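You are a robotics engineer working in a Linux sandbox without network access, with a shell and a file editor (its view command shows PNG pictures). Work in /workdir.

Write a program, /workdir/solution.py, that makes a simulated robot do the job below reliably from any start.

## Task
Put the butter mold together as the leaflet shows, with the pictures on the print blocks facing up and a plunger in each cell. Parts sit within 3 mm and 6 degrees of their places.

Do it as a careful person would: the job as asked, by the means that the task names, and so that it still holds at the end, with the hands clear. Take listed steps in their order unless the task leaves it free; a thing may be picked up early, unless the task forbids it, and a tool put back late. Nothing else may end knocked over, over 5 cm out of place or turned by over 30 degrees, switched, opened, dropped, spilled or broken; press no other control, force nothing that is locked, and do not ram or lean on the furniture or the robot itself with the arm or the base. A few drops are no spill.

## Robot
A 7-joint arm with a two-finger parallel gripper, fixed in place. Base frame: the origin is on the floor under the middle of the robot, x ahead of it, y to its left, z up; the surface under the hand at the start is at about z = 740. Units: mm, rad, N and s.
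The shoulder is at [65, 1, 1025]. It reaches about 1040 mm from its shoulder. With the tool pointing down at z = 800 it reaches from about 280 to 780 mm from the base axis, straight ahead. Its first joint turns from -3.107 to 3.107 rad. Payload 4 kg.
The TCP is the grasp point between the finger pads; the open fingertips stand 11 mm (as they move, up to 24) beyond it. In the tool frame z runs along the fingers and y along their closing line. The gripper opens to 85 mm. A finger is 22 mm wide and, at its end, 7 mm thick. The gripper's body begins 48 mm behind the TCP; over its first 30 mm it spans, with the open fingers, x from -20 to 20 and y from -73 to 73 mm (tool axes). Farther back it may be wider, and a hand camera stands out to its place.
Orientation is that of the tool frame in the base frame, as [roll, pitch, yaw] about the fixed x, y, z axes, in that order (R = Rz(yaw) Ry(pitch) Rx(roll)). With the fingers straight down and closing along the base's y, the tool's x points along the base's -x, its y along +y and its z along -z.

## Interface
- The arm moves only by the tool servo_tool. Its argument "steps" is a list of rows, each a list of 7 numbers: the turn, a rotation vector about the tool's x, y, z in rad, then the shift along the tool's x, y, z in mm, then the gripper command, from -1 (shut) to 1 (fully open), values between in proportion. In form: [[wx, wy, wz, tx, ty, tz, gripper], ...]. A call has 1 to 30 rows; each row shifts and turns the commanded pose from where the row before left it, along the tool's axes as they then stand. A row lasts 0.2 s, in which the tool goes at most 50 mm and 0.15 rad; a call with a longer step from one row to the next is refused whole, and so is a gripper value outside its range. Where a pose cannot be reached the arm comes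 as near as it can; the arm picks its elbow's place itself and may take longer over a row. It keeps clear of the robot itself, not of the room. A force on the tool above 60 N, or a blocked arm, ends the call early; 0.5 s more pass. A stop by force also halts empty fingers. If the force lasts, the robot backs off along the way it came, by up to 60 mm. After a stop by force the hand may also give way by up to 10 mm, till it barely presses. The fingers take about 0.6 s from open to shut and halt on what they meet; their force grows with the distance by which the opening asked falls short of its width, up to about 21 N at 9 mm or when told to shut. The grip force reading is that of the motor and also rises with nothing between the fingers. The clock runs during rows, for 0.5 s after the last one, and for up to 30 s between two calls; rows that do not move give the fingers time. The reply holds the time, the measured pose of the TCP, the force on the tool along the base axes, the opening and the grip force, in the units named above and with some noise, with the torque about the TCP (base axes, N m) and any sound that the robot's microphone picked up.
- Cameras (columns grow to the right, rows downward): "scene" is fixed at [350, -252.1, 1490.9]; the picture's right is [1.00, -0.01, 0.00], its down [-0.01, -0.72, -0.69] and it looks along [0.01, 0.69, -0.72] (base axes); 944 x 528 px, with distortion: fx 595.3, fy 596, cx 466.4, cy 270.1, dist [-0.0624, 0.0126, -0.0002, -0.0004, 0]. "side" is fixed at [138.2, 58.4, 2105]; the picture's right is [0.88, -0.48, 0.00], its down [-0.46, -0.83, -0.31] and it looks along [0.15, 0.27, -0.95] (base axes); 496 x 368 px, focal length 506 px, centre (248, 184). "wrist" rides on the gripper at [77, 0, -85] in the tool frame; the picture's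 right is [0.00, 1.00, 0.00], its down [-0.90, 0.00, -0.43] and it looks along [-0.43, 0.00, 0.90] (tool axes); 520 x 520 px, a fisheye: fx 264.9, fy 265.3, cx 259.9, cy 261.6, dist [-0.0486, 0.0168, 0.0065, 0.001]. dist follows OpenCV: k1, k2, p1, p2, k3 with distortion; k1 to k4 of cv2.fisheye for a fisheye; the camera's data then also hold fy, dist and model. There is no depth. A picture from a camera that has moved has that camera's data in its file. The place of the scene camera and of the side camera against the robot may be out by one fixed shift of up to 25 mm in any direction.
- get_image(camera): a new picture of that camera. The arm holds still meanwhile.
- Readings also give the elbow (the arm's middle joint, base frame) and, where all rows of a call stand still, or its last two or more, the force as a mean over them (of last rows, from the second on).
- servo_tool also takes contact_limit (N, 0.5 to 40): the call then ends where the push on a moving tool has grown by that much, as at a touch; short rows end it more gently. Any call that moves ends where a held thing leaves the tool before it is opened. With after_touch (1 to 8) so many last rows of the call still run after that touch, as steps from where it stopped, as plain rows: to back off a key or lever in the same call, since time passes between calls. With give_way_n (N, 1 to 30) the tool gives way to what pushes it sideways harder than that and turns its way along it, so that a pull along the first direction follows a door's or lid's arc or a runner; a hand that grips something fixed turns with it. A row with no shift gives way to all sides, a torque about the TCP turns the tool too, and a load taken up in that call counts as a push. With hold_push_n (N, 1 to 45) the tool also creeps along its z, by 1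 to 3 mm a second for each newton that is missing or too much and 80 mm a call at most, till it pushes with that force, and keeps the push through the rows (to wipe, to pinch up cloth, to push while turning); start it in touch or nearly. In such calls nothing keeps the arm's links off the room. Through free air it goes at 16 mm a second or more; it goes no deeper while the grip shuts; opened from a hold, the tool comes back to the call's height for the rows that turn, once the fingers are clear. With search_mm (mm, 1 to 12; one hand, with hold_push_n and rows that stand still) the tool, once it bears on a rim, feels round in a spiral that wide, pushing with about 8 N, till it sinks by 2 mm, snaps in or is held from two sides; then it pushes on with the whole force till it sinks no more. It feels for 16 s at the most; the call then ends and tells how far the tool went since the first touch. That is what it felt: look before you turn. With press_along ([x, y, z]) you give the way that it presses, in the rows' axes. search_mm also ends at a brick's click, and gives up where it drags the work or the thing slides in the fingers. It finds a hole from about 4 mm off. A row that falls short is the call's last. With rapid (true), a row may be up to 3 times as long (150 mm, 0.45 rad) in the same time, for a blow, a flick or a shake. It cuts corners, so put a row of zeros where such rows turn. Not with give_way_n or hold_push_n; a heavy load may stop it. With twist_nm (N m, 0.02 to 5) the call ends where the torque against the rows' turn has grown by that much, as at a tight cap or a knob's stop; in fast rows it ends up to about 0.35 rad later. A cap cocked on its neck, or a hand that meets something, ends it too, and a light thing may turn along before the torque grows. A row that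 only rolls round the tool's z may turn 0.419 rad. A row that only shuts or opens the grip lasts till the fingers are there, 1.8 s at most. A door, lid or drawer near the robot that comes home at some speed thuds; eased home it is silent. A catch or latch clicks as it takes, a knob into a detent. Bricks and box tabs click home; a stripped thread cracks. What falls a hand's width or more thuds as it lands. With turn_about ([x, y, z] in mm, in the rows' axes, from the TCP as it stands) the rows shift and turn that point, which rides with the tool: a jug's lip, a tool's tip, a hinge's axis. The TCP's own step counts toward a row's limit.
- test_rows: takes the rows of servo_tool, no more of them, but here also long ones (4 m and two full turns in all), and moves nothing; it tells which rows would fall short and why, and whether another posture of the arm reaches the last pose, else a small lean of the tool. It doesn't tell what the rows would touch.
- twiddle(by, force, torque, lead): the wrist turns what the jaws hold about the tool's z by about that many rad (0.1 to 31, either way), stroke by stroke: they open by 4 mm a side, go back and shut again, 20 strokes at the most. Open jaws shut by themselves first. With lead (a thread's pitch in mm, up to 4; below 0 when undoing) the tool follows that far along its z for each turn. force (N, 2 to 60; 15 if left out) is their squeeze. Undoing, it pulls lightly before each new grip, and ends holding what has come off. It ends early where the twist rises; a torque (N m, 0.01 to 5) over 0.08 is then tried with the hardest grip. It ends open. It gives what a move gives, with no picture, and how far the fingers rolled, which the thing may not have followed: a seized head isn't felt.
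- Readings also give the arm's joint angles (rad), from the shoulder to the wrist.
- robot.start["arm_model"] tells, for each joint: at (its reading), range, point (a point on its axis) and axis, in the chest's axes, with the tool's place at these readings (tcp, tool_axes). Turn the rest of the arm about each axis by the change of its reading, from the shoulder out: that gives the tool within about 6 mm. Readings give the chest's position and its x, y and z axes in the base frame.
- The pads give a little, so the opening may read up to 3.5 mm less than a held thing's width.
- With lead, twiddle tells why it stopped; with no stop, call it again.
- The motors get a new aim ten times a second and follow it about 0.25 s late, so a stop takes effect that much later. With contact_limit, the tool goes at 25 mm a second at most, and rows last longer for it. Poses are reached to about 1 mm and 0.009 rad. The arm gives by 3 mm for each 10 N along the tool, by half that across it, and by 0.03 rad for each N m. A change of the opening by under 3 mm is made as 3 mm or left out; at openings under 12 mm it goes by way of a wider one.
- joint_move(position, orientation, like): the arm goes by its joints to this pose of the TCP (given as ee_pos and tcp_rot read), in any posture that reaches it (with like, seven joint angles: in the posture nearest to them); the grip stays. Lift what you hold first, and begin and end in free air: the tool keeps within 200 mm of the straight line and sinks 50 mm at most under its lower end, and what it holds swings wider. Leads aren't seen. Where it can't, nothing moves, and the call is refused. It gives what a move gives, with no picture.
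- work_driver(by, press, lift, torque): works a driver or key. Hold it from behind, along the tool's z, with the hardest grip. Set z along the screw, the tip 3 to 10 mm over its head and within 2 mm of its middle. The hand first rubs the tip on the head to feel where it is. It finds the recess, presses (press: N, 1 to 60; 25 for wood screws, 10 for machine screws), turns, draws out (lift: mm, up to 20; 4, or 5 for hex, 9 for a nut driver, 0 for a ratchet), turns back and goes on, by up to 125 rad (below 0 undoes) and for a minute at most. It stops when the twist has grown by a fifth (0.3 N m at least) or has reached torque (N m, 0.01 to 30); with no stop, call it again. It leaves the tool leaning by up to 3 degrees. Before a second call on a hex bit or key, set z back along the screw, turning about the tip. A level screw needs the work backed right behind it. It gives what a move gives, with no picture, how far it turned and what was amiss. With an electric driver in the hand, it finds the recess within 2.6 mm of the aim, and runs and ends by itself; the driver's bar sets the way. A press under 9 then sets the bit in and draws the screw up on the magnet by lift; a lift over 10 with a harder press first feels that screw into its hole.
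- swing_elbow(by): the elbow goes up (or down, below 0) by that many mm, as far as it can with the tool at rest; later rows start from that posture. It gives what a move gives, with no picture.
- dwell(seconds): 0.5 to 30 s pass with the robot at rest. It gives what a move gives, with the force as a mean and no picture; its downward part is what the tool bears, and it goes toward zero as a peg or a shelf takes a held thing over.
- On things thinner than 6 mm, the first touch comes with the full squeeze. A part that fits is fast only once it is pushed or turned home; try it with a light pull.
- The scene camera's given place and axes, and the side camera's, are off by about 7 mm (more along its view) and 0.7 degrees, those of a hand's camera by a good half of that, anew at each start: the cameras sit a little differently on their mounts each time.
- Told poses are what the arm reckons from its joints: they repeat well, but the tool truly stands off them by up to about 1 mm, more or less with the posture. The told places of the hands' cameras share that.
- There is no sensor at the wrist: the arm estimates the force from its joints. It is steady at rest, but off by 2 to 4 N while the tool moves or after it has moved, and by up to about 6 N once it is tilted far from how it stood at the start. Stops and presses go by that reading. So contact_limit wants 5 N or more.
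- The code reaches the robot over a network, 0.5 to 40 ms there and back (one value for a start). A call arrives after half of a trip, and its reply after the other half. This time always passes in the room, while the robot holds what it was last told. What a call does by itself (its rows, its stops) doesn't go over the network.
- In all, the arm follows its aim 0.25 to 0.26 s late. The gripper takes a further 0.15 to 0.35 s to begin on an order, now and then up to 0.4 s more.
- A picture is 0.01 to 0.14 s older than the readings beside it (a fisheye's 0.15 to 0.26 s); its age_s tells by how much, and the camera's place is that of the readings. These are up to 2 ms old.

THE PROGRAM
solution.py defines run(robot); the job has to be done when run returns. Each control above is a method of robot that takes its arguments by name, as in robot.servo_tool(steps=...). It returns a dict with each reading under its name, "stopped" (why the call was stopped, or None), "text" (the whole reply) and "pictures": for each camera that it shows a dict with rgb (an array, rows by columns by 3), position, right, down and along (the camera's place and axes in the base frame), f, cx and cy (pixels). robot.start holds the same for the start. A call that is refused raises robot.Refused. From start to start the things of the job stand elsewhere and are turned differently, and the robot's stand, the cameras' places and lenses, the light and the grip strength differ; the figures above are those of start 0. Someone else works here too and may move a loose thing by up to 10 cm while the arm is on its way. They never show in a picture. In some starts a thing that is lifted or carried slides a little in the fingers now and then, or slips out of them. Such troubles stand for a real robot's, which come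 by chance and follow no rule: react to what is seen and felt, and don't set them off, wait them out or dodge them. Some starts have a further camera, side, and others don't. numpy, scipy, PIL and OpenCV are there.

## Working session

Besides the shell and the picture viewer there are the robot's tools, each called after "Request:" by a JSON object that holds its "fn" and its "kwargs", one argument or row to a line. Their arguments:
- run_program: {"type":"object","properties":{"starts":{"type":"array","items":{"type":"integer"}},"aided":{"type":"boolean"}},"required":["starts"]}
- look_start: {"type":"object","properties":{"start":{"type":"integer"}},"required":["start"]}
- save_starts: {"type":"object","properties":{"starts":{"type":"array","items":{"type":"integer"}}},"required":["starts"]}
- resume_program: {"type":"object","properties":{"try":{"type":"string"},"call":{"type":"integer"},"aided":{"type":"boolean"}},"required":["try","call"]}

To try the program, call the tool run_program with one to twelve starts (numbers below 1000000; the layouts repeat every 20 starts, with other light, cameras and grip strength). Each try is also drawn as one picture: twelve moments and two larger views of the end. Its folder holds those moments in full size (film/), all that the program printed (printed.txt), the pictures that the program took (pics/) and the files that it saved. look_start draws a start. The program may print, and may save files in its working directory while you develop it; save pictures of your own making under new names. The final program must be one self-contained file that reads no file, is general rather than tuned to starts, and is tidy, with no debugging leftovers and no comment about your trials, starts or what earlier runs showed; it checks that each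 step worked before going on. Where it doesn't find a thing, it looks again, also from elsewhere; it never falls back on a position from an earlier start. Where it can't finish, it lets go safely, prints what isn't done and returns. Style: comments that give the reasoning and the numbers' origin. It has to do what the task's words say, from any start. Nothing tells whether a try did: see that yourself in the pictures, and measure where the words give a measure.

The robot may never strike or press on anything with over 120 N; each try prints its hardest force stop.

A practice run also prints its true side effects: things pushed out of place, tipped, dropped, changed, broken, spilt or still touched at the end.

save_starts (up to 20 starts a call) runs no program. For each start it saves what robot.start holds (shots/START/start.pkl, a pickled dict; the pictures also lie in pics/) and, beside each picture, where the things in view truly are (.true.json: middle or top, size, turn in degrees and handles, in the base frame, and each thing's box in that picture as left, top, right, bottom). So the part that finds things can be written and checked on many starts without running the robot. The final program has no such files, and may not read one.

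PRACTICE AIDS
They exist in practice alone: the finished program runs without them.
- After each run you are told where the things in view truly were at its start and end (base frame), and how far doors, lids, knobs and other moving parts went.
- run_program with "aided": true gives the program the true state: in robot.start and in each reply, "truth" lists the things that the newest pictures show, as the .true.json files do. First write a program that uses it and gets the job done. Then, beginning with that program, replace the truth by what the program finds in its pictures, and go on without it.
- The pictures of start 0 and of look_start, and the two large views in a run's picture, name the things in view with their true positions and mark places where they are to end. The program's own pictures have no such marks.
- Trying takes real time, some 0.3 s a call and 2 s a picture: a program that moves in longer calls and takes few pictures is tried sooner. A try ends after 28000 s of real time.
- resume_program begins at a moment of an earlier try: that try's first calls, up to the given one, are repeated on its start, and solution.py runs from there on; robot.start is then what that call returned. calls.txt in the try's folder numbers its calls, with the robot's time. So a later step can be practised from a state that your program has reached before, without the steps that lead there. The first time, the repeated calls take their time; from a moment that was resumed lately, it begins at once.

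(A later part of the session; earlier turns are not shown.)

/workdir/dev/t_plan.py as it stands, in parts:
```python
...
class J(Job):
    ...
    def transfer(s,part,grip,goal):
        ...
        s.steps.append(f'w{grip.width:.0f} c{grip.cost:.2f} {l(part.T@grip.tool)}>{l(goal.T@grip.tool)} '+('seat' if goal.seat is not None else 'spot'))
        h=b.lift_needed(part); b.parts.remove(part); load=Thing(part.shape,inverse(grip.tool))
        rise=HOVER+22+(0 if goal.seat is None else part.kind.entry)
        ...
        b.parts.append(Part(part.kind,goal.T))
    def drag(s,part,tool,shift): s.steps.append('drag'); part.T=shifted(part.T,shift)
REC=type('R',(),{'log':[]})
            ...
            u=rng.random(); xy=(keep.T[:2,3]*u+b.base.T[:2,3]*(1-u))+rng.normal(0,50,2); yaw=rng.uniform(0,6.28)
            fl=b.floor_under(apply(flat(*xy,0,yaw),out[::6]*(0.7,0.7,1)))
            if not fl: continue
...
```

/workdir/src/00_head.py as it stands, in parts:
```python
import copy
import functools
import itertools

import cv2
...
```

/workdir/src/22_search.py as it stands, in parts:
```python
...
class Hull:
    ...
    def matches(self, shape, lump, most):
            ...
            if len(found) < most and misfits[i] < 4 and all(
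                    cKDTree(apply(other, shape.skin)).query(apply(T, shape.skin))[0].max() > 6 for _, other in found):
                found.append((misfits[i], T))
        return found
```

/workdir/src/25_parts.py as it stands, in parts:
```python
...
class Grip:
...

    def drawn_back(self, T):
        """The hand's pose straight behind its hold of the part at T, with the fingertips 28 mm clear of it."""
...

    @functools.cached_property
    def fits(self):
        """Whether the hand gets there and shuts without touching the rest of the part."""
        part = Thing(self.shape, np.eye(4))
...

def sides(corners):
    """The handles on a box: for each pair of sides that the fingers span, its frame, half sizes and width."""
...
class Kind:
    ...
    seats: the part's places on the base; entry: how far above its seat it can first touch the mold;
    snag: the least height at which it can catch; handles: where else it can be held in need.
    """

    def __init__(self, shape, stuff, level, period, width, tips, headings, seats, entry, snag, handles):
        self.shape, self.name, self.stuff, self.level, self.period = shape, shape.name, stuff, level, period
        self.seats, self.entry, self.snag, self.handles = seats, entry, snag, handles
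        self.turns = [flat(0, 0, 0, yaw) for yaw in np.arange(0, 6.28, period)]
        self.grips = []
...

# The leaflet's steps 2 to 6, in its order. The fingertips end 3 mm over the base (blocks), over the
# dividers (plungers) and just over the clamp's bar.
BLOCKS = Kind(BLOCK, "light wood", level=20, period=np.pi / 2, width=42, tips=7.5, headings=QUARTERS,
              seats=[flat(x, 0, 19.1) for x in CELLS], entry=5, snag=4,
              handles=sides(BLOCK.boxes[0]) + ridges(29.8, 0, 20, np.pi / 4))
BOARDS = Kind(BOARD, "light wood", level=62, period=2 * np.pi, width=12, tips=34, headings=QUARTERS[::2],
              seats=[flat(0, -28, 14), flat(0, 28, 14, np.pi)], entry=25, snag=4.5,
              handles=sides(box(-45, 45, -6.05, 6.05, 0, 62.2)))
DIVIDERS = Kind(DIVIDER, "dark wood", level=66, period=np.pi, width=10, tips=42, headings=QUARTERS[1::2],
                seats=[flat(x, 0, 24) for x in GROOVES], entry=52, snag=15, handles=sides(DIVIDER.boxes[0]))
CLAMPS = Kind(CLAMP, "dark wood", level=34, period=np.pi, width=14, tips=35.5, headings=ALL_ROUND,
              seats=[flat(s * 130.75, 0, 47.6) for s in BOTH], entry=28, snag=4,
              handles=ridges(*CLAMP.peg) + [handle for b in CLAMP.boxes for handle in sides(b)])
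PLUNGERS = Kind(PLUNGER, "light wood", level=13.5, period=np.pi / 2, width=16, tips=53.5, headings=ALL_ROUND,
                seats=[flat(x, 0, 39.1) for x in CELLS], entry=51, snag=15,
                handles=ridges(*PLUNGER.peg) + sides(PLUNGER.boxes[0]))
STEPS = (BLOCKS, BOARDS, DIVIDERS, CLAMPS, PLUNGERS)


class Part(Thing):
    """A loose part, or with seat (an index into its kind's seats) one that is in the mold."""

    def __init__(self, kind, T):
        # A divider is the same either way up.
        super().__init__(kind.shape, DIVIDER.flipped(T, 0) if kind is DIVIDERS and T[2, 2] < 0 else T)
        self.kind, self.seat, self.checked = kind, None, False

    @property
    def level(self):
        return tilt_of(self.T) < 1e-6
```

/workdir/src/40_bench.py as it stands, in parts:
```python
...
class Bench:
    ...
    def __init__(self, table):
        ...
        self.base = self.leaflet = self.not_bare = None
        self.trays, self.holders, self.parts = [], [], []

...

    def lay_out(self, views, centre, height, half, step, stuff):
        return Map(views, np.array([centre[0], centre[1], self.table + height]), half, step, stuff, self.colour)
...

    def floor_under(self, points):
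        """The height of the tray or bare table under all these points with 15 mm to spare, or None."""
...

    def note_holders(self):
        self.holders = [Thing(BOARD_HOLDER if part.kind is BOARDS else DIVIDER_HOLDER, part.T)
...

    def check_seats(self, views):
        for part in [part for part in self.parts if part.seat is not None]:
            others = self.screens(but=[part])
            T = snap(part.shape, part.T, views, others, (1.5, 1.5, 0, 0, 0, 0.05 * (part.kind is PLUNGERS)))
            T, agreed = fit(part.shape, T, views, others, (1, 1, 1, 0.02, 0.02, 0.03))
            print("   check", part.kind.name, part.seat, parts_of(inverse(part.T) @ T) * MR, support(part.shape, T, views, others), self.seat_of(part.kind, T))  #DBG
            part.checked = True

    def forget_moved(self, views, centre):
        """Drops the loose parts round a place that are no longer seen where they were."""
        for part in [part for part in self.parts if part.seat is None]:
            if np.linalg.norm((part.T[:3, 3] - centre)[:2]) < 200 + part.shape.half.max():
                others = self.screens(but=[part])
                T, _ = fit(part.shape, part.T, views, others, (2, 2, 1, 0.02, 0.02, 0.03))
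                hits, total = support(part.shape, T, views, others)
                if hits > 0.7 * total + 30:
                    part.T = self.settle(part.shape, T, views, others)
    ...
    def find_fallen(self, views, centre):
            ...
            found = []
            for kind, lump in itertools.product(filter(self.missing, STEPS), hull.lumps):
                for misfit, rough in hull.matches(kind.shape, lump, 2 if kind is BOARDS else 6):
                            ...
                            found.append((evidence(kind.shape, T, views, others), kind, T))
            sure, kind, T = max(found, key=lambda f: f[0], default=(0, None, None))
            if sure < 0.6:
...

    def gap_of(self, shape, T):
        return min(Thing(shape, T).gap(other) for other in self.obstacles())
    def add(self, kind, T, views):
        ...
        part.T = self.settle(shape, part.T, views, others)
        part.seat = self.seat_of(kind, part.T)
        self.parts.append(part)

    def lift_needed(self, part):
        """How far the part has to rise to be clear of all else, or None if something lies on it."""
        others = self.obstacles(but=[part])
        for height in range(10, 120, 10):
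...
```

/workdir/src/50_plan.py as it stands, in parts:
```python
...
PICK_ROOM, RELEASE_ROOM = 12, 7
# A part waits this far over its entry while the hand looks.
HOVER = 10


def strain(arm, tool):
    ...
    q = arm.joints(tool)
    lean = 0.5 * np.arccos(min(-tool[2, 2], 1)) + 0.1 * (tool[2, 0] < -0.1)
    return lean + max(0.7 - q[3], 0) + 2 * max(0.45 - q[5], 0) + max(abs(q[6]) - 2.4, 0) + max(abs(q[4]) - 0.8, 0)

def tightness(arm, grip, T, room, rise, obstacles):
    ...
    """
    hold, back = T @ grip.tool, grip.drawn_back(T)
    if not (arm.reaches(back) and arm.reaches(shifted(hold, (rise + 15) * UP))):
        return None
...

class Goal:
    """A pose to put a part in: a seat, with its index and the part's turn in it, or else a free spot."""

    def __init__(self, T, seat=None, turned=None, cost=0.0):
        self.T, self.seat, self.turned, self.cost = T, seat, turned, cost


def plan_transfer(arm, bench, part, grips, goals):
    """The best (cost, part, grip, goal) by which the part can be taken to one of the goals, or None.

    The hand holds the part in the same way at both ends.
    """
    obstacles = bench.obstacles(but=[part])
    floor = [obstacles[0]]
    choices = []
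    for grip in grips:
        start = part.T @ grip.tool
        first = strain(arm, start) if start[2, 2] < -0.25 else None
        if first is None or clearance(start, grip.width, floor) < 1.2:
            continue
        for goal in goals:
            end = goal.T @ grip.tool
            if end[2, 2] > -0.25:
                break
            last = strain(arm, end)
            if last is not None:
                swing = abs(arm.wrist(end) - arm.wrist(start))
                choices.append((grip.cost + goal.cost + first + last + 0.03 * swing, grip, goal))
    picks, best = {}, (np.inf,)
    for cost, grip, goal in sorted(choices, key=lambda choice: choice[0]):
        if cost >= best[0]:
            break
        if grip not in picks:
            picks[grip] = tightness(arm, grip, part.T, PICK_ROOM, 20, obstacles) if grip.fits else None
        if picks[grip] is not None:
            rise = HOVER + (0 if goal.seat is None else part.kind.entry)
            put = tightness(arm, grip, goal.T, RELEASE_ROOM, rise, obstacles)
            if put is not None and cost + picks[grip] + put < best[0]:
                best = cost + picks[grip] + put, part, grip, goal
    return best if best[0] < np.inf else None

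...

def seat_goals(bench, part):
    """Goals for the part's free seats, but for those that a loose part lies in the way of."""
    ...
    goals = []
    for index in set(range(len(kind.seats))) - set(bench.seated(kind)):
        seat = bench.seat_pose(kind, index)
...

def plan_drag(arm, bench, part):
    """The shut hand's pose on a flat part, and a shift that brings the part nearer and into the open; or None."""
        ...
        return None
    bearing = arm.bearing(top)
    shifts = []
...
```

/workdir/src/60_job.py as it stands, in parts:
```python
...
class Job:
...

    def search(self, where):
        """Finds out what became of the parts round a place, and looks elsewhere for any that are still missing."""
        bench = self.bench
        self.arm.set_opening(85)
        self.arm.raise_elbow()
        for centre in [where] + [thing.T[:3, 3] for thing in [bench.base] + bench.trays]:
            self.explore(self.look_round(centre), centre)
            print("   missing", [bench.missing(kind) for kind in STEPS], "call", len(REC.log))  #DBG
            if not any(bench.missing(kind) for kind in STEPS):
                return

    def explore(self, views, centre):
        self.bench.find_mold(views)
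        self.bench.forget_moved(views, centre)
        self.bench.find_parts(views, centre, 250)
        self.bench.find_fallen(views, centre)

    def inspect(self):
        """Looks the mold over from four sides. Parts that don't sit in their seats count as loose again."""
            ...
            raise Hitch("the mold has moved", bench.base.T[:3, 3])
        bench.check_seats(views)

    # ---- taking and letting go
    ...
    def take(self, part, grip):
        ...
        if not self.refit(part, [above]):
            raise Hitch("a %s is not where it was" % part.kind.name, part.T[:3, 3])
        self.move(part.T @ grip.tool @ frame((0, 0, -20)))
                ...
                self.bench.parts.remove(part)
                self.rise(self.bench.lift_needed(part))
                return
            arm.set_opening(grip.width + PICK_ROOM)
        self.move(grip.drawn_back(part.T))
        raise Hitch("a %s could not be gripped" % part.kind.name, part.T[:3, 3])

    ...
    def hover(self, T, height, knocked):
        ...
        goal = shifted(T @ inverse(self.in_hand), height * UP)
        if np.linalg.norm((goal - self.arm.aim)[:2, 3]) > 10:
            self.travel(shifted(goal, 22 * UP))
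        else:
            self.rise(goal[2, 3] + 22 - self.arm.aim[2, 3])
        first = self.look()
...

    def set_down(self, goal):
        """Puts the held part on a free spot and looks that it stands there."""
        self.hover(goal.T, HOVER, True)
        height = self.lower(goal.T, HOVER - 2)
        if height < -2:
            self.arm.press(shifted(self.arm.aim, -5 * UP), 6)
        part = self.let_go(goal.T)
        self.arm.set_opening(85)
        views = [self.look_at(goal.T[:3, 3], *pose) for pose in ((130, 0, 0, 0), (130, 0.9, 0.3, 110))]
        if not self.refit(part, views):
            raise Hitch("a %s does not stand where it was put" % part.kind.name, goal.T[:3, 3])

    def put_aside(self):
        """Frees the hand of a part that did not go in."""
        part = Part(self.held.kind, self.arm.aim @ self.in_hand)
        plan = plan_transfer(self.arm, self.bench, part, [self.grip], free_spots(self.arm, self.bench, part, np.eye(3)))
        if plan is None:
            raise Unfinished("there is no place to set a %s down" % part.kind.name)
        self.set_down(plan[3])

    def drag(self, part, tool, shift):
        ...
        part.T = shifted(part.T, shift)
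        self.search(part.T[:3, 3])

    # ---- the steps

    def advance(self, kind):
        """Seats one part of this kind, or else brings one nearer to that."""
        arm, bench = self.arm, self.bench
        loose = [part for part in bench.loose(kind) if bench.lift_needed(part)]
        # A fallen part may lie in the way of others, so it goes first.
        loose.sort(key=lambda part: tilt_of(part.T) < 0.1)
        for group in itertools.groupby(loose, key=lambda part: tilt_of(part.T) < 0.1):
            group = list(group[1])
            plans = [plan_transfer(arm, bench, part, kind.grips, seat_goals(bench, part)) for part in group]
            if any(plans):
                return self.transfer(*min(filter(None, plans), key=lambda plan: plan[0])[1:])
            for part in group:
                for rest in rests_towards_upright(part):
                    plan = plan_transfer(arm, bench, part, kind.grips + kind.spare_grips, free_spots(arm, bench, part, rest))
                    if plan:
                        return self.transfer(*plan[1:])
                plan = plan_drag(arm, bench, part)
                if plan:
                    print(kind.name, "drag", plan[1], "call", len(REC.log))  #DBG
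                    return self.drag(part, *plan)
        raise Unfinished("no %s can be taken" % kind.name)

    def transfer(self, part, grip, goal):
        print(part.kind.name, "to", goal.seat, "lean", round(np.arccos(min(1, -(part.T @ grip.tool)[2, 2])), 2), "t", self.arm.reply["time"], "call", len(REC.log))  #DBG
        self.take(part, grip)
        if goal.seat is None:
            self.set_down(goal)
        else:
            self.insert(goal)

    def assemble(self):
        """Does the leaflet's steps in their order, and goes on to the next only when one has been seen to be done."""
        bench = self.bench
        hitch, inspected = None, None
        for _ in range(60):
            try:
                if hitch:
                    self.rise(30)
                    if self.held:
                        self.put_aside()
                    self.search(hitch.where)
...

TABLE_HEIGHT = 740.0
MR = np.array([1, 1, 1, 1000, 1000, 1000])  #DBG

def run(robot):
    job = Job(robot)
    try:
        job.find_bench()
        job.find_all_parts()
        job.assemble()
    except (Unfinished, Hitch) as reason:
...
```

```bash
cd /workdir && python3 - <<'E'
exec(open('dev/ed.py').read())
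sub('src/00_head.py','import functools\n','import functools\nimport heapq\n')
f='src/25_parts.py'
sub(f,'''    def drawn_back(self, T):''','''    @property
    def grips(self):
        """A single grip serves as an Approach with no choice."""
        return [self]

    def drawn_back(self, T):''')
sub(f,'''def sides(corners):''','''class Approach:
    """One attitude of the hand at a handle, for parts that lie fallen or far off."""

    PAD = np.array([(x, 0, z) for x in np.arange(-10, 11, 2) for z in np.arange(-29, 0, 2)])

    def __init__(self, shape, handle, heading, lean):
        self.shape, (self.face, self.half, self.width, self.on_peg) = shape, handle
        self.hand = hand_pose((0, 0, 0), heading, lean)
        self.tool = self.face @ self.hand @ frame((0, 0, -fingertip(self.width)))

    @functools.cached_property
    def grips(self):
        """Its holds, the firmest first. Each point of PAD stands for 4 mm2; 40 mm2 carry these light parts."""
        grips = []
        for aside, depth in itertools.product(np.arange(-25, 26, 5), np.arange(-33, 22, 1.5)):
            points = apply(self.hand, self.PAD + (aside, 0, depth))
            points = points[(np.abs(points[:, ::2]) < self.half).all(1)]
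            if len(points) >= 10:
                cost = 0.7 * max(1 - len(points) / 70, 0) ** 2 + 0.005 * np.linalg.norm(points.mean(0))
                grips.append(Grip(self.shape, self.tool @ frame((aside, 0, depth)), self.face @ frame(points.mean(0)),
                                  self.width, self.on_peg, cost))
        return sorted(grips, key=lambda grip: grip.cost)


def sides(corners):''')
sub(f,'''    snag: the least height at which it can catch; handles: where else it can be held in need.
    """

    def __init__(self, shape, stuff, level, period, width, tips, headings, seats, entry, snag, handles):''','''    snag: the least height at which it can catch; handles: where else it can be held in need;
    rests: the ways it can lie on the table, as turns from upright, listed by how many handlings from upright they are.
    """

    def __init__(self, shape, stuff, level, period, width, tips, headings, seats, entry, snag, handles, rests):''')
sub(f,'''self.seats, self.entry, self.snag, self.handles = seats, entry, snag, handles
''','''self.seats, self.entry, self.snag = seats, entry, snag
        self.rests = [[turn(np.pi / 2 * np.array(quarters)) for quarters in stage] for stage in [[(0, 0, 0)]] + rests]
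        self.approaches = [Approach(shape, *choice)
                           for choice in itertools.product(handles, QUARTERS[::2], np.pi / 12 * np.arange(24))]
''')
between(f,'''
    @functools.cached_property
    def spare_grips''','class Part(','''

# The leaflet's steps 2 to 6, in its order. The fingertips end 3 mm over the base (blocks), over the
# dividers (plungers) and just over the clamp's bar.
BLOCKS = Kind(BLOCK, "light wood", level=20, period=np.pi / 2, width=42, tips=7.5, headings=QUARTERS,
              seats=[flat(x, 0, 19.1) for x in CELLS], entry=5, snag=4,
              handles=sides(BLOCK.boxes[0]) + ridges(29.8, 0, 20, np.pi / 4),
              rests=[[(1, 0, 0), (-1, 0, 0), (0, 1, 0), (0, -1, 0)], [(2, 0, 0)]])
# No finger gets under a board that lies flat, so it is stood on its end first.
BOARDS = Kind(BOARD, "light wood", level=62, period=2 * np.pi, width=12, tips=34, headings=QUARTERS[::2],
              seats=[flat(0, -28, 14), flat(0, 28, 14, np.pi)], entry=25, snag=4.5,
              handles=sides(box(-45, 45, -6.05, 6.05, 0, 62.2)),
              rests=[[(0, 1, 0), (0, -1, 0)], [(1, 0, 0), (-1, 0, 0), (2, 0, 0)]])
DIVIDERS = Kind(DIVIDER, "dark wood", level=66, period=np.pi, width=10, tips=42, headings=QUARTERS[1::2],
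                seats=[flat(x, 0, 24) for x in GROOVES], entry=52, snag=15, handles=sides(DIVIDER.boxes[0]),
                rests=[[(1, 0, 0), (-1, 0, 0), (0, 1, 0), (0, -1, 0)]])
DIVIDERS.rests[0].append(turn((np.pi, 0, 0)))
CLAMPS = Kind(CLAMP, "dark wood", level=34, period=np.pi, width=14, tips=35.5, headings=ALL_ROUND,
              seats=[flat(s * 130.75, 0, 47.6) for s in BOTH], entry=28, snag=4,
              handles=ridges(*CLAMP.peg) + [handle for b in CLAMP.boxes for handle in sides(b)],
              rests=[[(0, 1, 0), (0, -1, 0)]])
# A plunger lies on an edge of its foot and the end of its peg, 1.14 quarter turns from upright.
PLUNGERS = Kind(PLUNGER, "light wood", level=13.5, period=np.pi / 2, width=16, tips=53.5, headings=ALL_ROUND,
                seats=[flat(x, 0, 39.1) for x in CELLS], entry=51, snag=15,
                handles=ridges(*PLUNGER.peg) + ridges(*PLUNGER.peg, np.pi / 4) + sides(PLUNGER.boxes[0]),
                rests=[[(1.14, 0, 0), (-1.14, 0, 0), (0, 1.14, 0), (0, -1.14, 0)]])
STEPS = (BLOCKS, BOARDS, DIVIDERS, CLAMPS, PLUNGERS)


''')
sub(f,'''    @property
    def level(self):''','''    @property
    def middle(self):
        return apply(self.T, self.shape.bounds[0].mean(0))

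    @property
    def level(self):''')

f='src/50_plan.py'
sub(f,'''    lean = 0.5 * np.arccos(min(-tool[2, 2], 1)) + 0.1 * (tool[2, 0] < -0.1)
    return lean + max''','''    lean = np.arccos(min(-tool[2, 2], 1))
    lean = 0.5 * lean + 2 * max(lean - 0.8, 0) ** 2 + 0.1 * (tool[2, 0] < -0.1)
    return lean + max''')
sub(f,'''    hold, back = T @ grip.tool, grip.drawn_back(T)
    if not (''','''    hold = T @ grip.tool
    if clearance(hold, grip.width + room, obstacles) < 1.2:
        return None
    back = grip.drawn_back(T)
    if not (''')
between(f,'class Goal:','def seat_goals','''class Goal:
    """A pose to put a part in: a seat, with its index and the part's turn in it, or else a free spot."""

    def __init__(self, T, seat=None, turned=None, cost=0.0):
        self.T, self.seat, self.turned, self.cost = T, seat, turned, cost


def transfers(arm, bench, part, approaches, goals):
    """Yields the ways to take the part to one of the goals as (cost, part, grip, goal), the best first.

    The hand holds the part in the same way at both ends. The goals have to share their tilt.
    """
    obstacles = bench.obstacles(but=[part])

    def firmest(approach):
        """The first of its grips that there is room for, with the cost of taking the part so."""
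        ends = [(part.T, bench.table), (goals[0].T, apply(goals[0].T, part.shape.skin)[:, 2].min())]
        corners = np.array([corner for b in hand_boxes(approach.width) for corner in itertools.product(*b.T)])
        for grip in approach.grips:
            if all(apply(T @ grip.tool, corners)[:, 2].min() > floor + 1.2 for T, floor in ends):
                cost = tightness(arm, grip, part.T, PICK_ROOM, 20, obstacles)
                if cost is not None and grip.fits:
                    return grip, cost + grip.cost + bench.failures_near(part.T @ grip.tool)
        return None, None

    # The cheap tests come first, and each further one can only raise a choice's cost.
    choices, order, picks = [], itertools.count(), {}
    for approach in approaches if goals else []:
        start = part.T @ approach.tool
        first = strain(arm, start) if max(start[2, 2], (goals[0].T @ approach.tool)[2, 2]) < -0.25 else None
        for goal in goals if first is not None else []:
            end = goal.T @ approach.tool
            last = strain(arm, end)
            if last is not None:
                cost = goal.cost + first + last + 0.03 * abs(arm.wrist(end) - arm.wrist(start))
                heapq.heappush(choices, (cost, next(order), "pick", approach, goal))
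    while choices:
        cost, _, test, hold, goal = heapq.heappop(choices)
        if test == "pick":
            if hold not in picks:
                picks[hold] = firmest(hold)
            (hold, more), test = picks[hold], "put"
        elif test == "put":
            rise = HOVER + (0 if goal.seat is None else part.kind.entry)
            more, test = tightness(arm, hold, goal.T, RELEASE_ROOM, rise, obstacles), None
        else:
            yield cost, part, hold, goal
            continue
        if more is not None:
            heapq.heappush(choices, (cost + more, next(order), test, hold, goal))


def free_spots(arm, bench, part, rest):
    """Goals where the part, turned by rest from upright, can be set down: for each yaw the nearest few at an easy reach."""
    shape = part.shape
    middle = shape.bounds[0].mean(0)
    outline = apply(frame(R=rest), shape.skin - middle)
    others = [thing for thing in bench.obstacles(but=[part])[1:] if thing not in bench.trays]
    taken = cKDTree(np.vstack([apply(thing.T, thing.shape.skin)[:, :2] for thing in others]))
    line = np.arange(-500, 500, 20)
    spots = bench.base.T[:2, 3] + np.array(list(itertools.product(line, line)))
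    costs = (np.abs(np.linalg.norm(spots - arm.shoulder[:2], axis=1) - 520) / 400
             + np.linalg.norm(spots - part.middle[:2], axis=1) / 1000
             + np.maximum(90 - taken.query(spots)[0], 0) / 200)
    spots, costs = spots[np.argsort(costs)[:1200]], np.sort(costs)
    goals = []
    for yaw in ALL_ROUND:
        footprints = spots[:, None] + apply(flat(0, 0, 0, yaw), outline[::len(outline) // 30])[:, :2]
        floors, found = bench.floors_under(footprints), []
        for i in np.nonzero((floors > 0) & (taken.query(footprints)[0].min(1) > 20))[0]:
            if len(found) < 4 and all(np.linalg.norm(spots[i] - spots[j]) > 70 for j in found):
                T = flat(*spots[i], floors[i] - outline[:, 2].min(), yaw) @ frame(-rest @ middle, rest)
                if min(Thing(shape, T).gap(other) for other in others) > 15:
                    found.append(i)
                    goals.append(Goal(T, cost=costs[i]))
    return goals


''')
between(f,'def plan_drag(','    bearing = arm.bearing(top)','''def has_routes(arm, bench, part, grip, goal):
    """Whether the empty hand gets to the part, and the full one to the goal."""
    rise = HOVER + LOOK_STEP + (0 if goal.seat is None else part.kind.entry)
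    lifted, over = (shifted(T @ grip.tool, h * UP) for T, h in ((part.T, bench.lift_needed(part) or 30), (goal.T, rise)))
    return (plan_route(arm, arm.aim, grip.drawn_back(part.T), grip.width + PICK_ROOM, bench.obstacles())
            and plan_route(arm, lifted, over, grip.width, bench.obstacles(but=[part]), Thing(part.shape, inverse(grip.tool))))


def plan_seating(arm, bench, parts):
    """The best (part, grip, goal) that puts one of the parts into a seat, or None."""
    ways = heapq.merge(*(transfers(arm, bench, part, part.kind.grips, seat_goals(bench, part)) for part in parts),
                       key=lambda way: way[0])
    return next((way[1:] for way in itertools.islice(ways, 8) if has_routes(arm, bench, *way[1:])), None)


def plan_relay(arm, bench, part, stages, leads_on):
    """The best (part, grip, goal) that sets the part down in a rest of one of these stages, or None.

    leads_on(stage) is asked with the part at the goal, and says whether that is of any use.
    """
    kind = part.kind
    for stage in stages:
        ways = heapq.merge(*(transfers(arm, bench, part, kind.grips + kind.approaches, free_spots(arm, bench, part, rest))
                             for rest in kind.rests[stage]), key=lambda way: way[0])
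        tried = []
        for _, _, grip, goal in ways:
            # A goal that is turned much like one that failed would most likely fail too.
            if not any(np.linalg.norm(parts_of(inverse(T) @ goal.T)[3:]) < 0.5 for T in tried):
                tried.append(goal.T)
                if has_routes(arm, bench, part, grip, goal) and supposing(part, goal.T, lambda: leads_on(stage)):
                    return part, grip, goal
            if len(tried) == 8:
                break
    return None


def supposing(part, T, question):
    """The answer to a question with the part at T."""
    was, part.T = part.T, Part(part.kind, T).T
    answer = question()
    part.T = was
    return answer


def plan_step(arm, bench, part, stages=None):
    """The first of the handlings that get the part into a seat, each in a rest nearer to upright; or None."""
    stages = len(part.kind.rests) if stages is None else stages
    return (plan_seating(arm, bench, [part])
            or plan_relay(arm, bench, part, range(stages), lambda stage: plan_step(arm, bench, part, stage)))


def plan_drag(arm, bench, part):
    """The shut hand's pose on a flat part, and a shift that brings the part nearer and into the open; or None."""
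    obstacles = bench.obstacles(but=[part])
    points = apply(part.T, part.shape.skin)
    top = np.r_[apply(part.T, part.shape.boxes[0].mean(0))[:2], points[:, 2].max()]
    if np.ptp(points[:, 2]) > 25:
        return None
''')
sub(f,'''# A part waits this far over its entry while the hand looks.
HOVER = 10
''','''# A part waits this far over its entry while the hand looks, and that much higher for the look before.
HOVER, LOOK_STEP = 10, 22
''')

f='src/40_bench.py'
between(f,'    def floor_under(','    def note_holders','''    def floors_under(self, footprints):
        """For each row of points, the height of the tray or bare table under them all with 15 mm to spare, or 0."""
        floors = self.table * (self.not_bare.query(footprints)[0].min(1) > 15)
        for tray in self.trays:
            local = (footprints - tray.T[:2, 3]) @ tray.T[:2, :2]
            floors[(np.abs(local) < tray.shape.half - 23).all((1, 2))] = self.table + TRAY_FLOOR
        return floors

    def failures_near(self, tool):
        """How often a grip with the hand in about this pose has failed."""
        steps = [parts_of(inverse(T) @ tool) for T in self.failures]
        return sum(np.linalg.norm(step[:3]) < 20 and np.linalg.norm(step[3:]) < 0.35 for step in steps)

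''')
sub(f,'self.trays, self.holders, self.parts = [], [], []','self.trays, self.holders, self.parts, self.failures = [], [], [], []')
between(f,'    def check_seats(','    def forget_moved','''    def check_seats(self, views):
        """Drops the parts that are not seen in their seats after all, and returns them. Seated ones show 65 % of their edges or more."""
        lost = []
        for part in [part for part in self.parts if part.seat is not None]:
            others = self.screens(but=[part])
            T = snap(part.shape, part.T, views, others, (1.5, 1.5, 0, 0, 0, 0.05 * (part.kind is PLUNGERS)))
            T, _ = fit(part.shape, T, views, others, (1, 1, 1, 0.02, 0.02, 0.03))
            hits, total = support(part.shape, T, views, others)
            print("   check", part.kind.name, part.seat, parts_of(inverse(part.T) @ T) * MR, hits, total, self.seat_of(part.kind, T))  #DBG
            part.checked = True
            if hits < 0.55 * total - 20 or hits > 100 and self.seat_of(part.kind, T) is None:
                lost.append(part)
        self.parts = [part for part in self.parts if part not in lost]
        return lost

''')
between(f,'''            for kind, lump in itertools.product(filter''','''            sure, kind, T = max(found''','''            for kind in filter(self.missing, STEPS):
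                for T in self.guesses(kind, hull, views):
                    T, _ = fit(kind.shape, T, views, others, (4, 4, 4, 0.15, 0.15, 0.15), spreads=(5, 4, 3, 2.5, 2, 1.5, 1))
                    print("      cand", kind.name, T[:3, 3], T[2, :3], support(kind.shape, T, views, others), round(evidence(kind.shape, T, views, others), 2), round(self.gap_of(kind.shape, T), 1)) if VERBOSE else 0  #DBG
                    if self.gap_of(kind.shape, T) > -9:
                        found.append((evidence(kind.shape, T, views, others), kind, T))
''')
sub(f,'''    def gap_of(self''','''    def guesses(self, kind, hull, views):
        """Rough poses for a missing part: where it fits the hull, and in its free seats, where wood all round hides it from the hull."""
        for lump in hull.lumps:
            for T in hull.matches(kind.shape, lump, 2 if kind is BOARDS else 6):
                # The hull is too coarse to show a board's grooves and notches.
                yield from [T] + [BOARD.flipped(T, axis) for axis in range(3) if kind is BOARDS]
        for index in self.free_seats(kind):
            T = shifted(self.seat_pose(kind, index), kind.entry / 2 * UP)
            yield snap(kind.shape, T, views, self.screens(), (1, 1, kind.entry / 2 + 1, 0, 0, 0))

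    def gap_of(self''')
sub(f,'''    def lay_out(self''','''    def free_seats(self, kind):
        return [index for index in range(len(kind.seats)) if index not in self.seated(kind)]

    def lay_out(self''')
sub(f,'''        part.seat = self.seat_of(kind, part.T)
        self.parts.append(part)
''','''        part.seat = self.seat_of(kind, part.T)
        if kind is BLOCKS and abs(apply(inverse(self.base.T), part.middle)[1]) > 1:
            # A block that stands out further than this keeps a board from going in.
            part.seat = None
        self.parts.append(part)
''')
sub('src/50_plan.py','for index in set(range(len(kind.seats))) - set(bench.seated(kind)):','for index in bench.free_seats(kind):')
f='src/22_search.py'
sub(f,'.max() > 6 for _, other in found):\n                found.append((misfits[i], T))','.max() > 6 for other in found):\n                found.append(T)')

f='src/60_job.py'
between(f,'    def search(self, where):','    def explore','''    def search(self, where):
        """Finds out what became of the parts round a place, and looks elsewhere for any that are still missing."""
        arm, bench = self.arm, self.bench
        arm.set_opening(85)
        arm.raise_elbow()
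        places = [thing.T[:3, 3] for thing in [bench.base] + bench.trays]
        places.sort(key=lambda place: np.linalg.norm(place - where))
        beyond = [arm.shoulder + 1.35 * (place - arm.shoulder) for place in places]
        for centre in [where] + places + beyond:
            self.explore(self.look_round(centre), centre)
            print("   missing", [bench.missing(kind) for kind in STEPS], "call", len(REC.log))  #DBG
            if not any(bench.missing(kind) for kind in STEPS):
                return

''')
sub(f,'''        self.bench.find_parts(views, centre, 250)
        self.bench.find_fallen(views, centre)
''','''        self.bench.find_fallen(views, centre)
        self.bench.find_parts(views, centre, 250)
''')
sub(f,'''        bench.check_seats(views)
''','''        for part in bench.check_seats(views):
            raise Hitch("a %s is not in its seat" % part.kind.name, part.middle)
''')
sub(f,'''        self.move(grip.drawn_back(part.T))
        raise Hitch("a %s could not be gripped" % part.kind.name, part.T[:3, 3])''','''        self.move(grip.drawn_back(part.T))
        raise Hitch("a %s could not be gripped" % part.kind.name, part.middle)''')
sub(f,'''part.kind.name, part.T[:3, 3])''','''part.kind.name, part.middle)''',0)
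sub(f,'self.rise(self.bench.lift_needed(part))','self.rise(self.bench.lift_needed(part) or 30)')
sub(f,'''            self.travel(shifted(goal, 22 * UP))
        else:
            self.rise(goal[2, 3] + 22 - self.arm.aim[2, 3])''','''            self.travel(shifted(goal, LOOK_STEP * UP))
        else:
            self.move(shifted(self.arm.aim, max(goal[2, 3] - self.arm.aim[2, 3], 0) * UP), shifted(goal, LOOK_STEP * UP))''')
sub(f,'''        if np.linalg.norm((goal - self.arm.aim)[:2, 3]) > 10:''','''        if np.linalg.norm((goal - self.arm.aim)[:2, 3]) > 15 or np.linalg.norm(parts_of(inverse(goal) @ self.arm.aim)[3:]) > 0.3:''')
between(f,'    def set_down(self, goal):','    def drag(','''    def set_down(self, goal):
        """Puts the held part on a free spot and looks how it stands there."""
        self.hover(goal.T, HOVER, True)
        if self.lower(goal.T, HOVER - 2) < -2:
            self.arm.press(shifted(self.arm.aim, -5 * UP), 6)
        self.search(self.let_go(goal.T).middle)

    def put_aside(self):
        """Frees the hand of a part that did not get to its goal."""
        part = Part(self.held.kind, self.arm.aim @ self.in_hand)
        for rest in itertools.chain(*part.kind.rests):
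            goals = [goal for goal in free_spots(self.arm, self.bench, part, rest)
                     if strain(self.arm, goal.T @ self.grip.tool) is not None and (goal.T @ self.grip.tool)[2, 2] < -0.25]
            for goal in sorted(goals, key=lambda goal: goal.cost + strain(self.arm, goal.T @ self.grip.tool)):
                if tightness(self.arm, self.grip, goal.T, RELEASE_ROOM, HOVER, self.bench.obstacles()) is not None:
                    return self.set_down(goal)
        raise Unfinished("there is no place to set a %s down" % part.kind.name)

''')
sub(f,'''        self.search(part.T[:3, 3])

    # ---- the steps''','''        self.search(part.middle)

    # ---- the steps''')
between(f,'    def advance(self, kind):','TABLE_HEIGHT =','''    def advance(self, kind):
        """Seats one part of this kind, or else does something that brings one nearer to that."""
        arm, bench = self.arm, self.bench
        loose = [part for part in bench.loose(kind) if bench.lift_needed(part)] or bench.loose(kind)
        # A fallen part may lean on others or lie in their way, so it goes first.
        fallen = [part for part in loose if tilt_of(part.T) > 0.1 or part.T[2, 3] > bench.table + 10]
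        for group in (fallen, [part for part in loose if part not in fallen]):
            plan = plan_seating(arm, bench, group) or first(plan_step(arm, bench, part) for part in group)
            if plan:
                return self.transfer(*plan)
            for part in group:
                plan = plan_drag(arm, bench, part)
                if plan:
                    print(kind.name, "drag", plan[1], "call", len(REC.log))  #DBG
                    return self.drag(part, *plan)
        in_the_way = [part for part in bench.parts if part.seat is None and (
            part.gap(bench.base) < 5 or any(part.gap(other, 60) < 60 for other in loose if other is not part))]
        plan = first(plan_relay(arm, bench, part, range(len(part.kind.rests)), lambda stage: True) for part in in_the_way)
        if plan is None:
            raise Unfinished("no %s can be taken" % kind.name)
        return self.transfer(*plan)

    def transfer(self, part, grip, goal):
        print(part.kind.name, "to", goal.seat, "lean", round(np.arccos(min(1, -(part.T @ grip.tool)[2, 2])), 2), "t", self.arm.reply["time"], "call", len(REC.log), "width", grip.width, "cost", round(grip.cost, 2), "end lean", round(np.arccos(min(1, -(goal.T @ grip.tool)[2, 2])), 2))  #DBG
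        # The attempt counts as failed unless it gets to its end.
        self.bench.failures.append(part.T @ grip.tool)
        self.take(part, grip)
        if goal.seat is None:
            self.set_down(goal)
        else:
            self.insert(goal)
        self.bench.failures.pop()

    def back_off(self):
        """Gets clear of whatever the hand is among: a full hand upwards, an empty one the way it points."""
        way = UP if self.held else -self.arm.aim[:3, 2]
        self.arm.move(shifted(self.arm.aim, 30 * way), speed=0.5)
        self.check_hold()

    def assemble(self):
        """Does the leaflet's steps in their order, and goes on to the next only when one has been seen to be done."""
        bench = self.bench
        hitch = None
        # The 17 parts and the five inspections take 22 rounds if nothing goes wrong.
        for _ in range(70):
            try:
                if hitch:
                    self.back_off()
                    if self.held:
                        self.put_aside()
                    self.search(hitch.where)
                    hitch = None
                kind = next((kind for kind in STEPS if bench.free_seats(kind)), None)
                if bench.unchecked() and bench.unchecked() is not kind:
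                    self.inspect()
                elif kind is None:
                    return
                elif bench.loose(kind):
                    self.advance(kind)
                else:
                    self.search(bench.base.T[:3, 3])
                    if bench.free_seats(kind) and not bench.loose(kind):
                        raise Unfinished("a %s was not found" % kind.name)
            except Hitch as new:
                print("Hitch:", new)
                print("   at", new.where, "call", len(REC.log))  #DBG
                hitch = new
        raise Unfinished("too many steps went wrong")

    def give_up(self):
        """Sets what the hand holds down on whatever is under it, and takes the hand away."""
        arm = self.arm
        if self.held:
            arm.press(shifted(arm.aim, (self.bench.table - arm.aim[2, 3]) * UP), 6)
            arm.set_opening(arm.width + RELEASE_ROOM)
            self.held = None
        self.back_off()
        arm.move(shifted(arm.aim, 60 * UP))


def first(answers):
    return next(filter(None, answers), None)


''')
between(f,'def run(robot):',None,'''def run(robot):
    job = Job(robot)
    try:
        job.find_bench()
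        job.find_all_parts()
        job.assemble()
    except (Unfinished, Hitch, robot.Refused) as reason:
        job.give_up()
        left = ["%d of the %ss" % (len(job.bench.free_seats(kind)), kind.name) for kind in STEPS if job.bench.free_seats(kind)]
        print("Not done: %s. Not in place: %s." % (reason, ", ".join(left) or "none that is known, but the last look failed"))
''')
s=open('dev/t_plan.py').read()
s=s.replace("""            fl=b.floor_under(apply(flat(*xy,0,yaw),out[::6]*(0.7,0.7,1)))""","""            fl=b.floors_under(apply(flat(*xy,0,yaw),out[::6]*(0.7,0.7,1))[None,:,:2])[0]""")
s=s.replace("h=b.lift_needed(part);","h=b.lift_needed(part) or 30;")
open('dev/t_plan.py','w').write(s)
E
export OMP_NUM_THREADS=1 OPENBLAS_NUM_THREADS=1; (timeout 550 python3 dev/t_plan.py 0 5 block divider > v/p0.txt 2>&1 & timeout 550 python3 dev/t_plan.py 1 5 clamp plunger board > v/p1.txt 2>&1; wait); cat v/p0.txt v/p1.txt
```

```text
block edge 17 r533 gap22 w42 c0.03 -0.52>1.05 spot | w42 c0.00 0.0>0.0 seat 6s
block edge 0 r388 gap41 w42 c0.02 -0.79>0.79 spot | w42 c0.00 0.0>0.0 seat 5s
block edge 6 r590 gap44 w42 c0.00 0.0>0.0 spot | w42 c0.03 -0.52>1.05 spot | w42 c0.00 0.0>0.0 seat 17s
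block edge 5 r396 gap35 w42 c0.02 0.79>-0.79 spot | w42 c0.00 0.0>0.0 seat 5s
block edge 4 r505 gap16 w42 c0.05 -0.52>1.05 spot | w42 c0.00 0.0>0.0 seat 5s
block over 16 r584 gap60 w42 c0.02 -0.52>1.05 spot | w42 c0.04 -0.79>0.79 spot | w42 c0.00 0.0>0.0 seat 16s
block over 6 r568 gap46 w42 c0.02 -0.79>0.79 spot | w42 c0.02 0.79>-0.79 spot | w42 c0.00 0.0>0.0 seat 18s
block over 11 r462 gap10 w42 c0.04 -0.79>0.79 spot | w42 c0.04 -0.79>0.79 spot | w42 c0.00 0.0>0.0 seat 20s
block over 2 r479 gap16 w42 c0.04 0.79>-0.79 spot | w42 c0.07 0.79>-0.79 spot | w42 c0.00 0.0>0.0 seat 17s
block over 10 r441 gap39 w42 c0.05 -0.52>1.05 spot | w42 c0.06 -0.52>1.05 spot | w42 c0.00 0.0>0.0 seat 21s
divider flat 3 r564 gap10 w53 c0.39 -0.52>1.05 spot | w10 c0.00 -0.0>0.0 seat 7s
divider flat 13 r459 gap12 w53 c0.10 -0.0>-0.0 spot | w53 c0.39 -0.52>1.05 spot | w10 c0.00 -0.0>0.0 seat 19s
divider flat 17 r482 gap22 w53 c0.26 -0.26>1.31 spot | w10 c0.00 0.0>0.0 seat 5s
divider flat 5 r362 gap13 w53 c0.26 -0.26>1.31 spot | w10 c0.00 -0.0>0.0 seat 5s
divider flat 4 r396 gap17 w53 c0.10 0.0>0.0 spot | w53 c0.39 -0.52>1.05 spot | w10 c0.00 0.0>0.0 seat 20s
divider edge 3 r502 gap26 w10 c0.02 -0.52>1.05 spot | w10 c0.00 0.0>0.0 seat 11s
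divider edge 8 r618 gap10 w10 c0.01 0.79>-0.79 spot | w10 c0.00 -0.0>0.0 seat 14s
divider edge 15 r404 gap17 w66 c0.00 -0.0>-0.0 spot | w10 c0.12 -0.52>1.05 spot | w10 c0.00 -0.0>0.0 seat 27s
divider edge 8 r613 gap60 w10 c0.01 -0.0>-0.0 spot | w10 c0.01 -0.52>1.05 spot | w10 c0.00 0.0>0.0 seat 22s
divider edge 0 r550 gap21 w10 c0.01 -0.79>0.79 spot | w10 c0.00 -0.0>0.0 seat 11s
clamp flat 9 r409 gap13 w12 c0.10 -0.0>-0.0 spot | w14 c0.52 -0.26>1.31 spot | w14 c0.00 0.0>0.0 seat 35s
clamp flat 19 r603 gap5 w14 c0.49 -0.26>1.31 spot | w14 c0.00 0.0>0.0 seat 7s
clamp flat 5 r639 gap1 w14 c0.34 -0.26>1.31 spot | w14 c0.00 0.0>0.0 seat 6s
clamp flat 15 r425 gap3 w14 c0.47 0.79>-0.79 spot | w14 c0.00 0.0>0.0 seat 6s
clamp flat 2 r580 gap20 w14 c0.34 -0.26>1.31 spot | w14 c0.00 0.0>0.0 seat 12s
plunger side 0 r539 gap60 w16 c0.13 -0.48>1.31 spot | w16 c0.00 0.0>0.0 seat 3s
plunger side 1 r490 gap12 w42 c0.00 0.04>0.04 spot | w16 c0.08 -0.48>1.31 spot | w16 c0.00 0.0>0.0 seat 28s
plunger side 1 r595 gap60 w42 c0.00 0.04>0.04 spot | w16 c0.26 -0.74>1.05 spot | w16 c0.00 0.0>0.0 seat 18s
plunger side 9 r548 gap60 w16 c0.08 -0.48>1.31 spot | w16 c0.00 0.0>0.0 seat 3s
plunger side 12 r590 gap60 w16 c0.08 -0.48>1.31 spot | w16 c0.00 0.0>0.0 seat 4s
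board flat 0 no place
board flat 19 r457 gap31 drag | drag | drag | STUCK 165s
```

```bash
cd /workdir && ls && wc -l src/*.py dev/*.py && cat dev/build.sh
```

```text
__pycache__
bak
dev
pics
runs
shots
solution.py
src
start0
v
    12 src/00_head.py
    89 src/10_geom.py
   370 src/20_vision.py
   175 src/22_search.py
    45 src/23_calib.py
   192 src/25_parts.py
   137 src/30_arm.py
   294 src/40_bench.py
   253 src/50_plan.py
   442 src/60_job.py
    10 dev/aims.py
    13 dev/brief.py
    41 dev/cal.py
     6 dev/calls.py
    28 dev/collect.py
     4 dev/ed.py
    21 dev/exp1.py
    19 dev/exp2.py
    16 dev/exp_drop.py
    62 dev/footer.py
    29 dev/g.py
    80 dev/lib.py
     6 dev/pics.py
     7 dev/plot.py
    36 dev/replay.py
    66 dev/shape.py
    13 dev/t2.py
    21 dev/t_hull.py
    45 dev/t_plan.py
  2532 total
#!/bin/sh
cd /workdir && cat src/*.py dev/footer.py > solution.py && python3 -m py_compile solution.py
```

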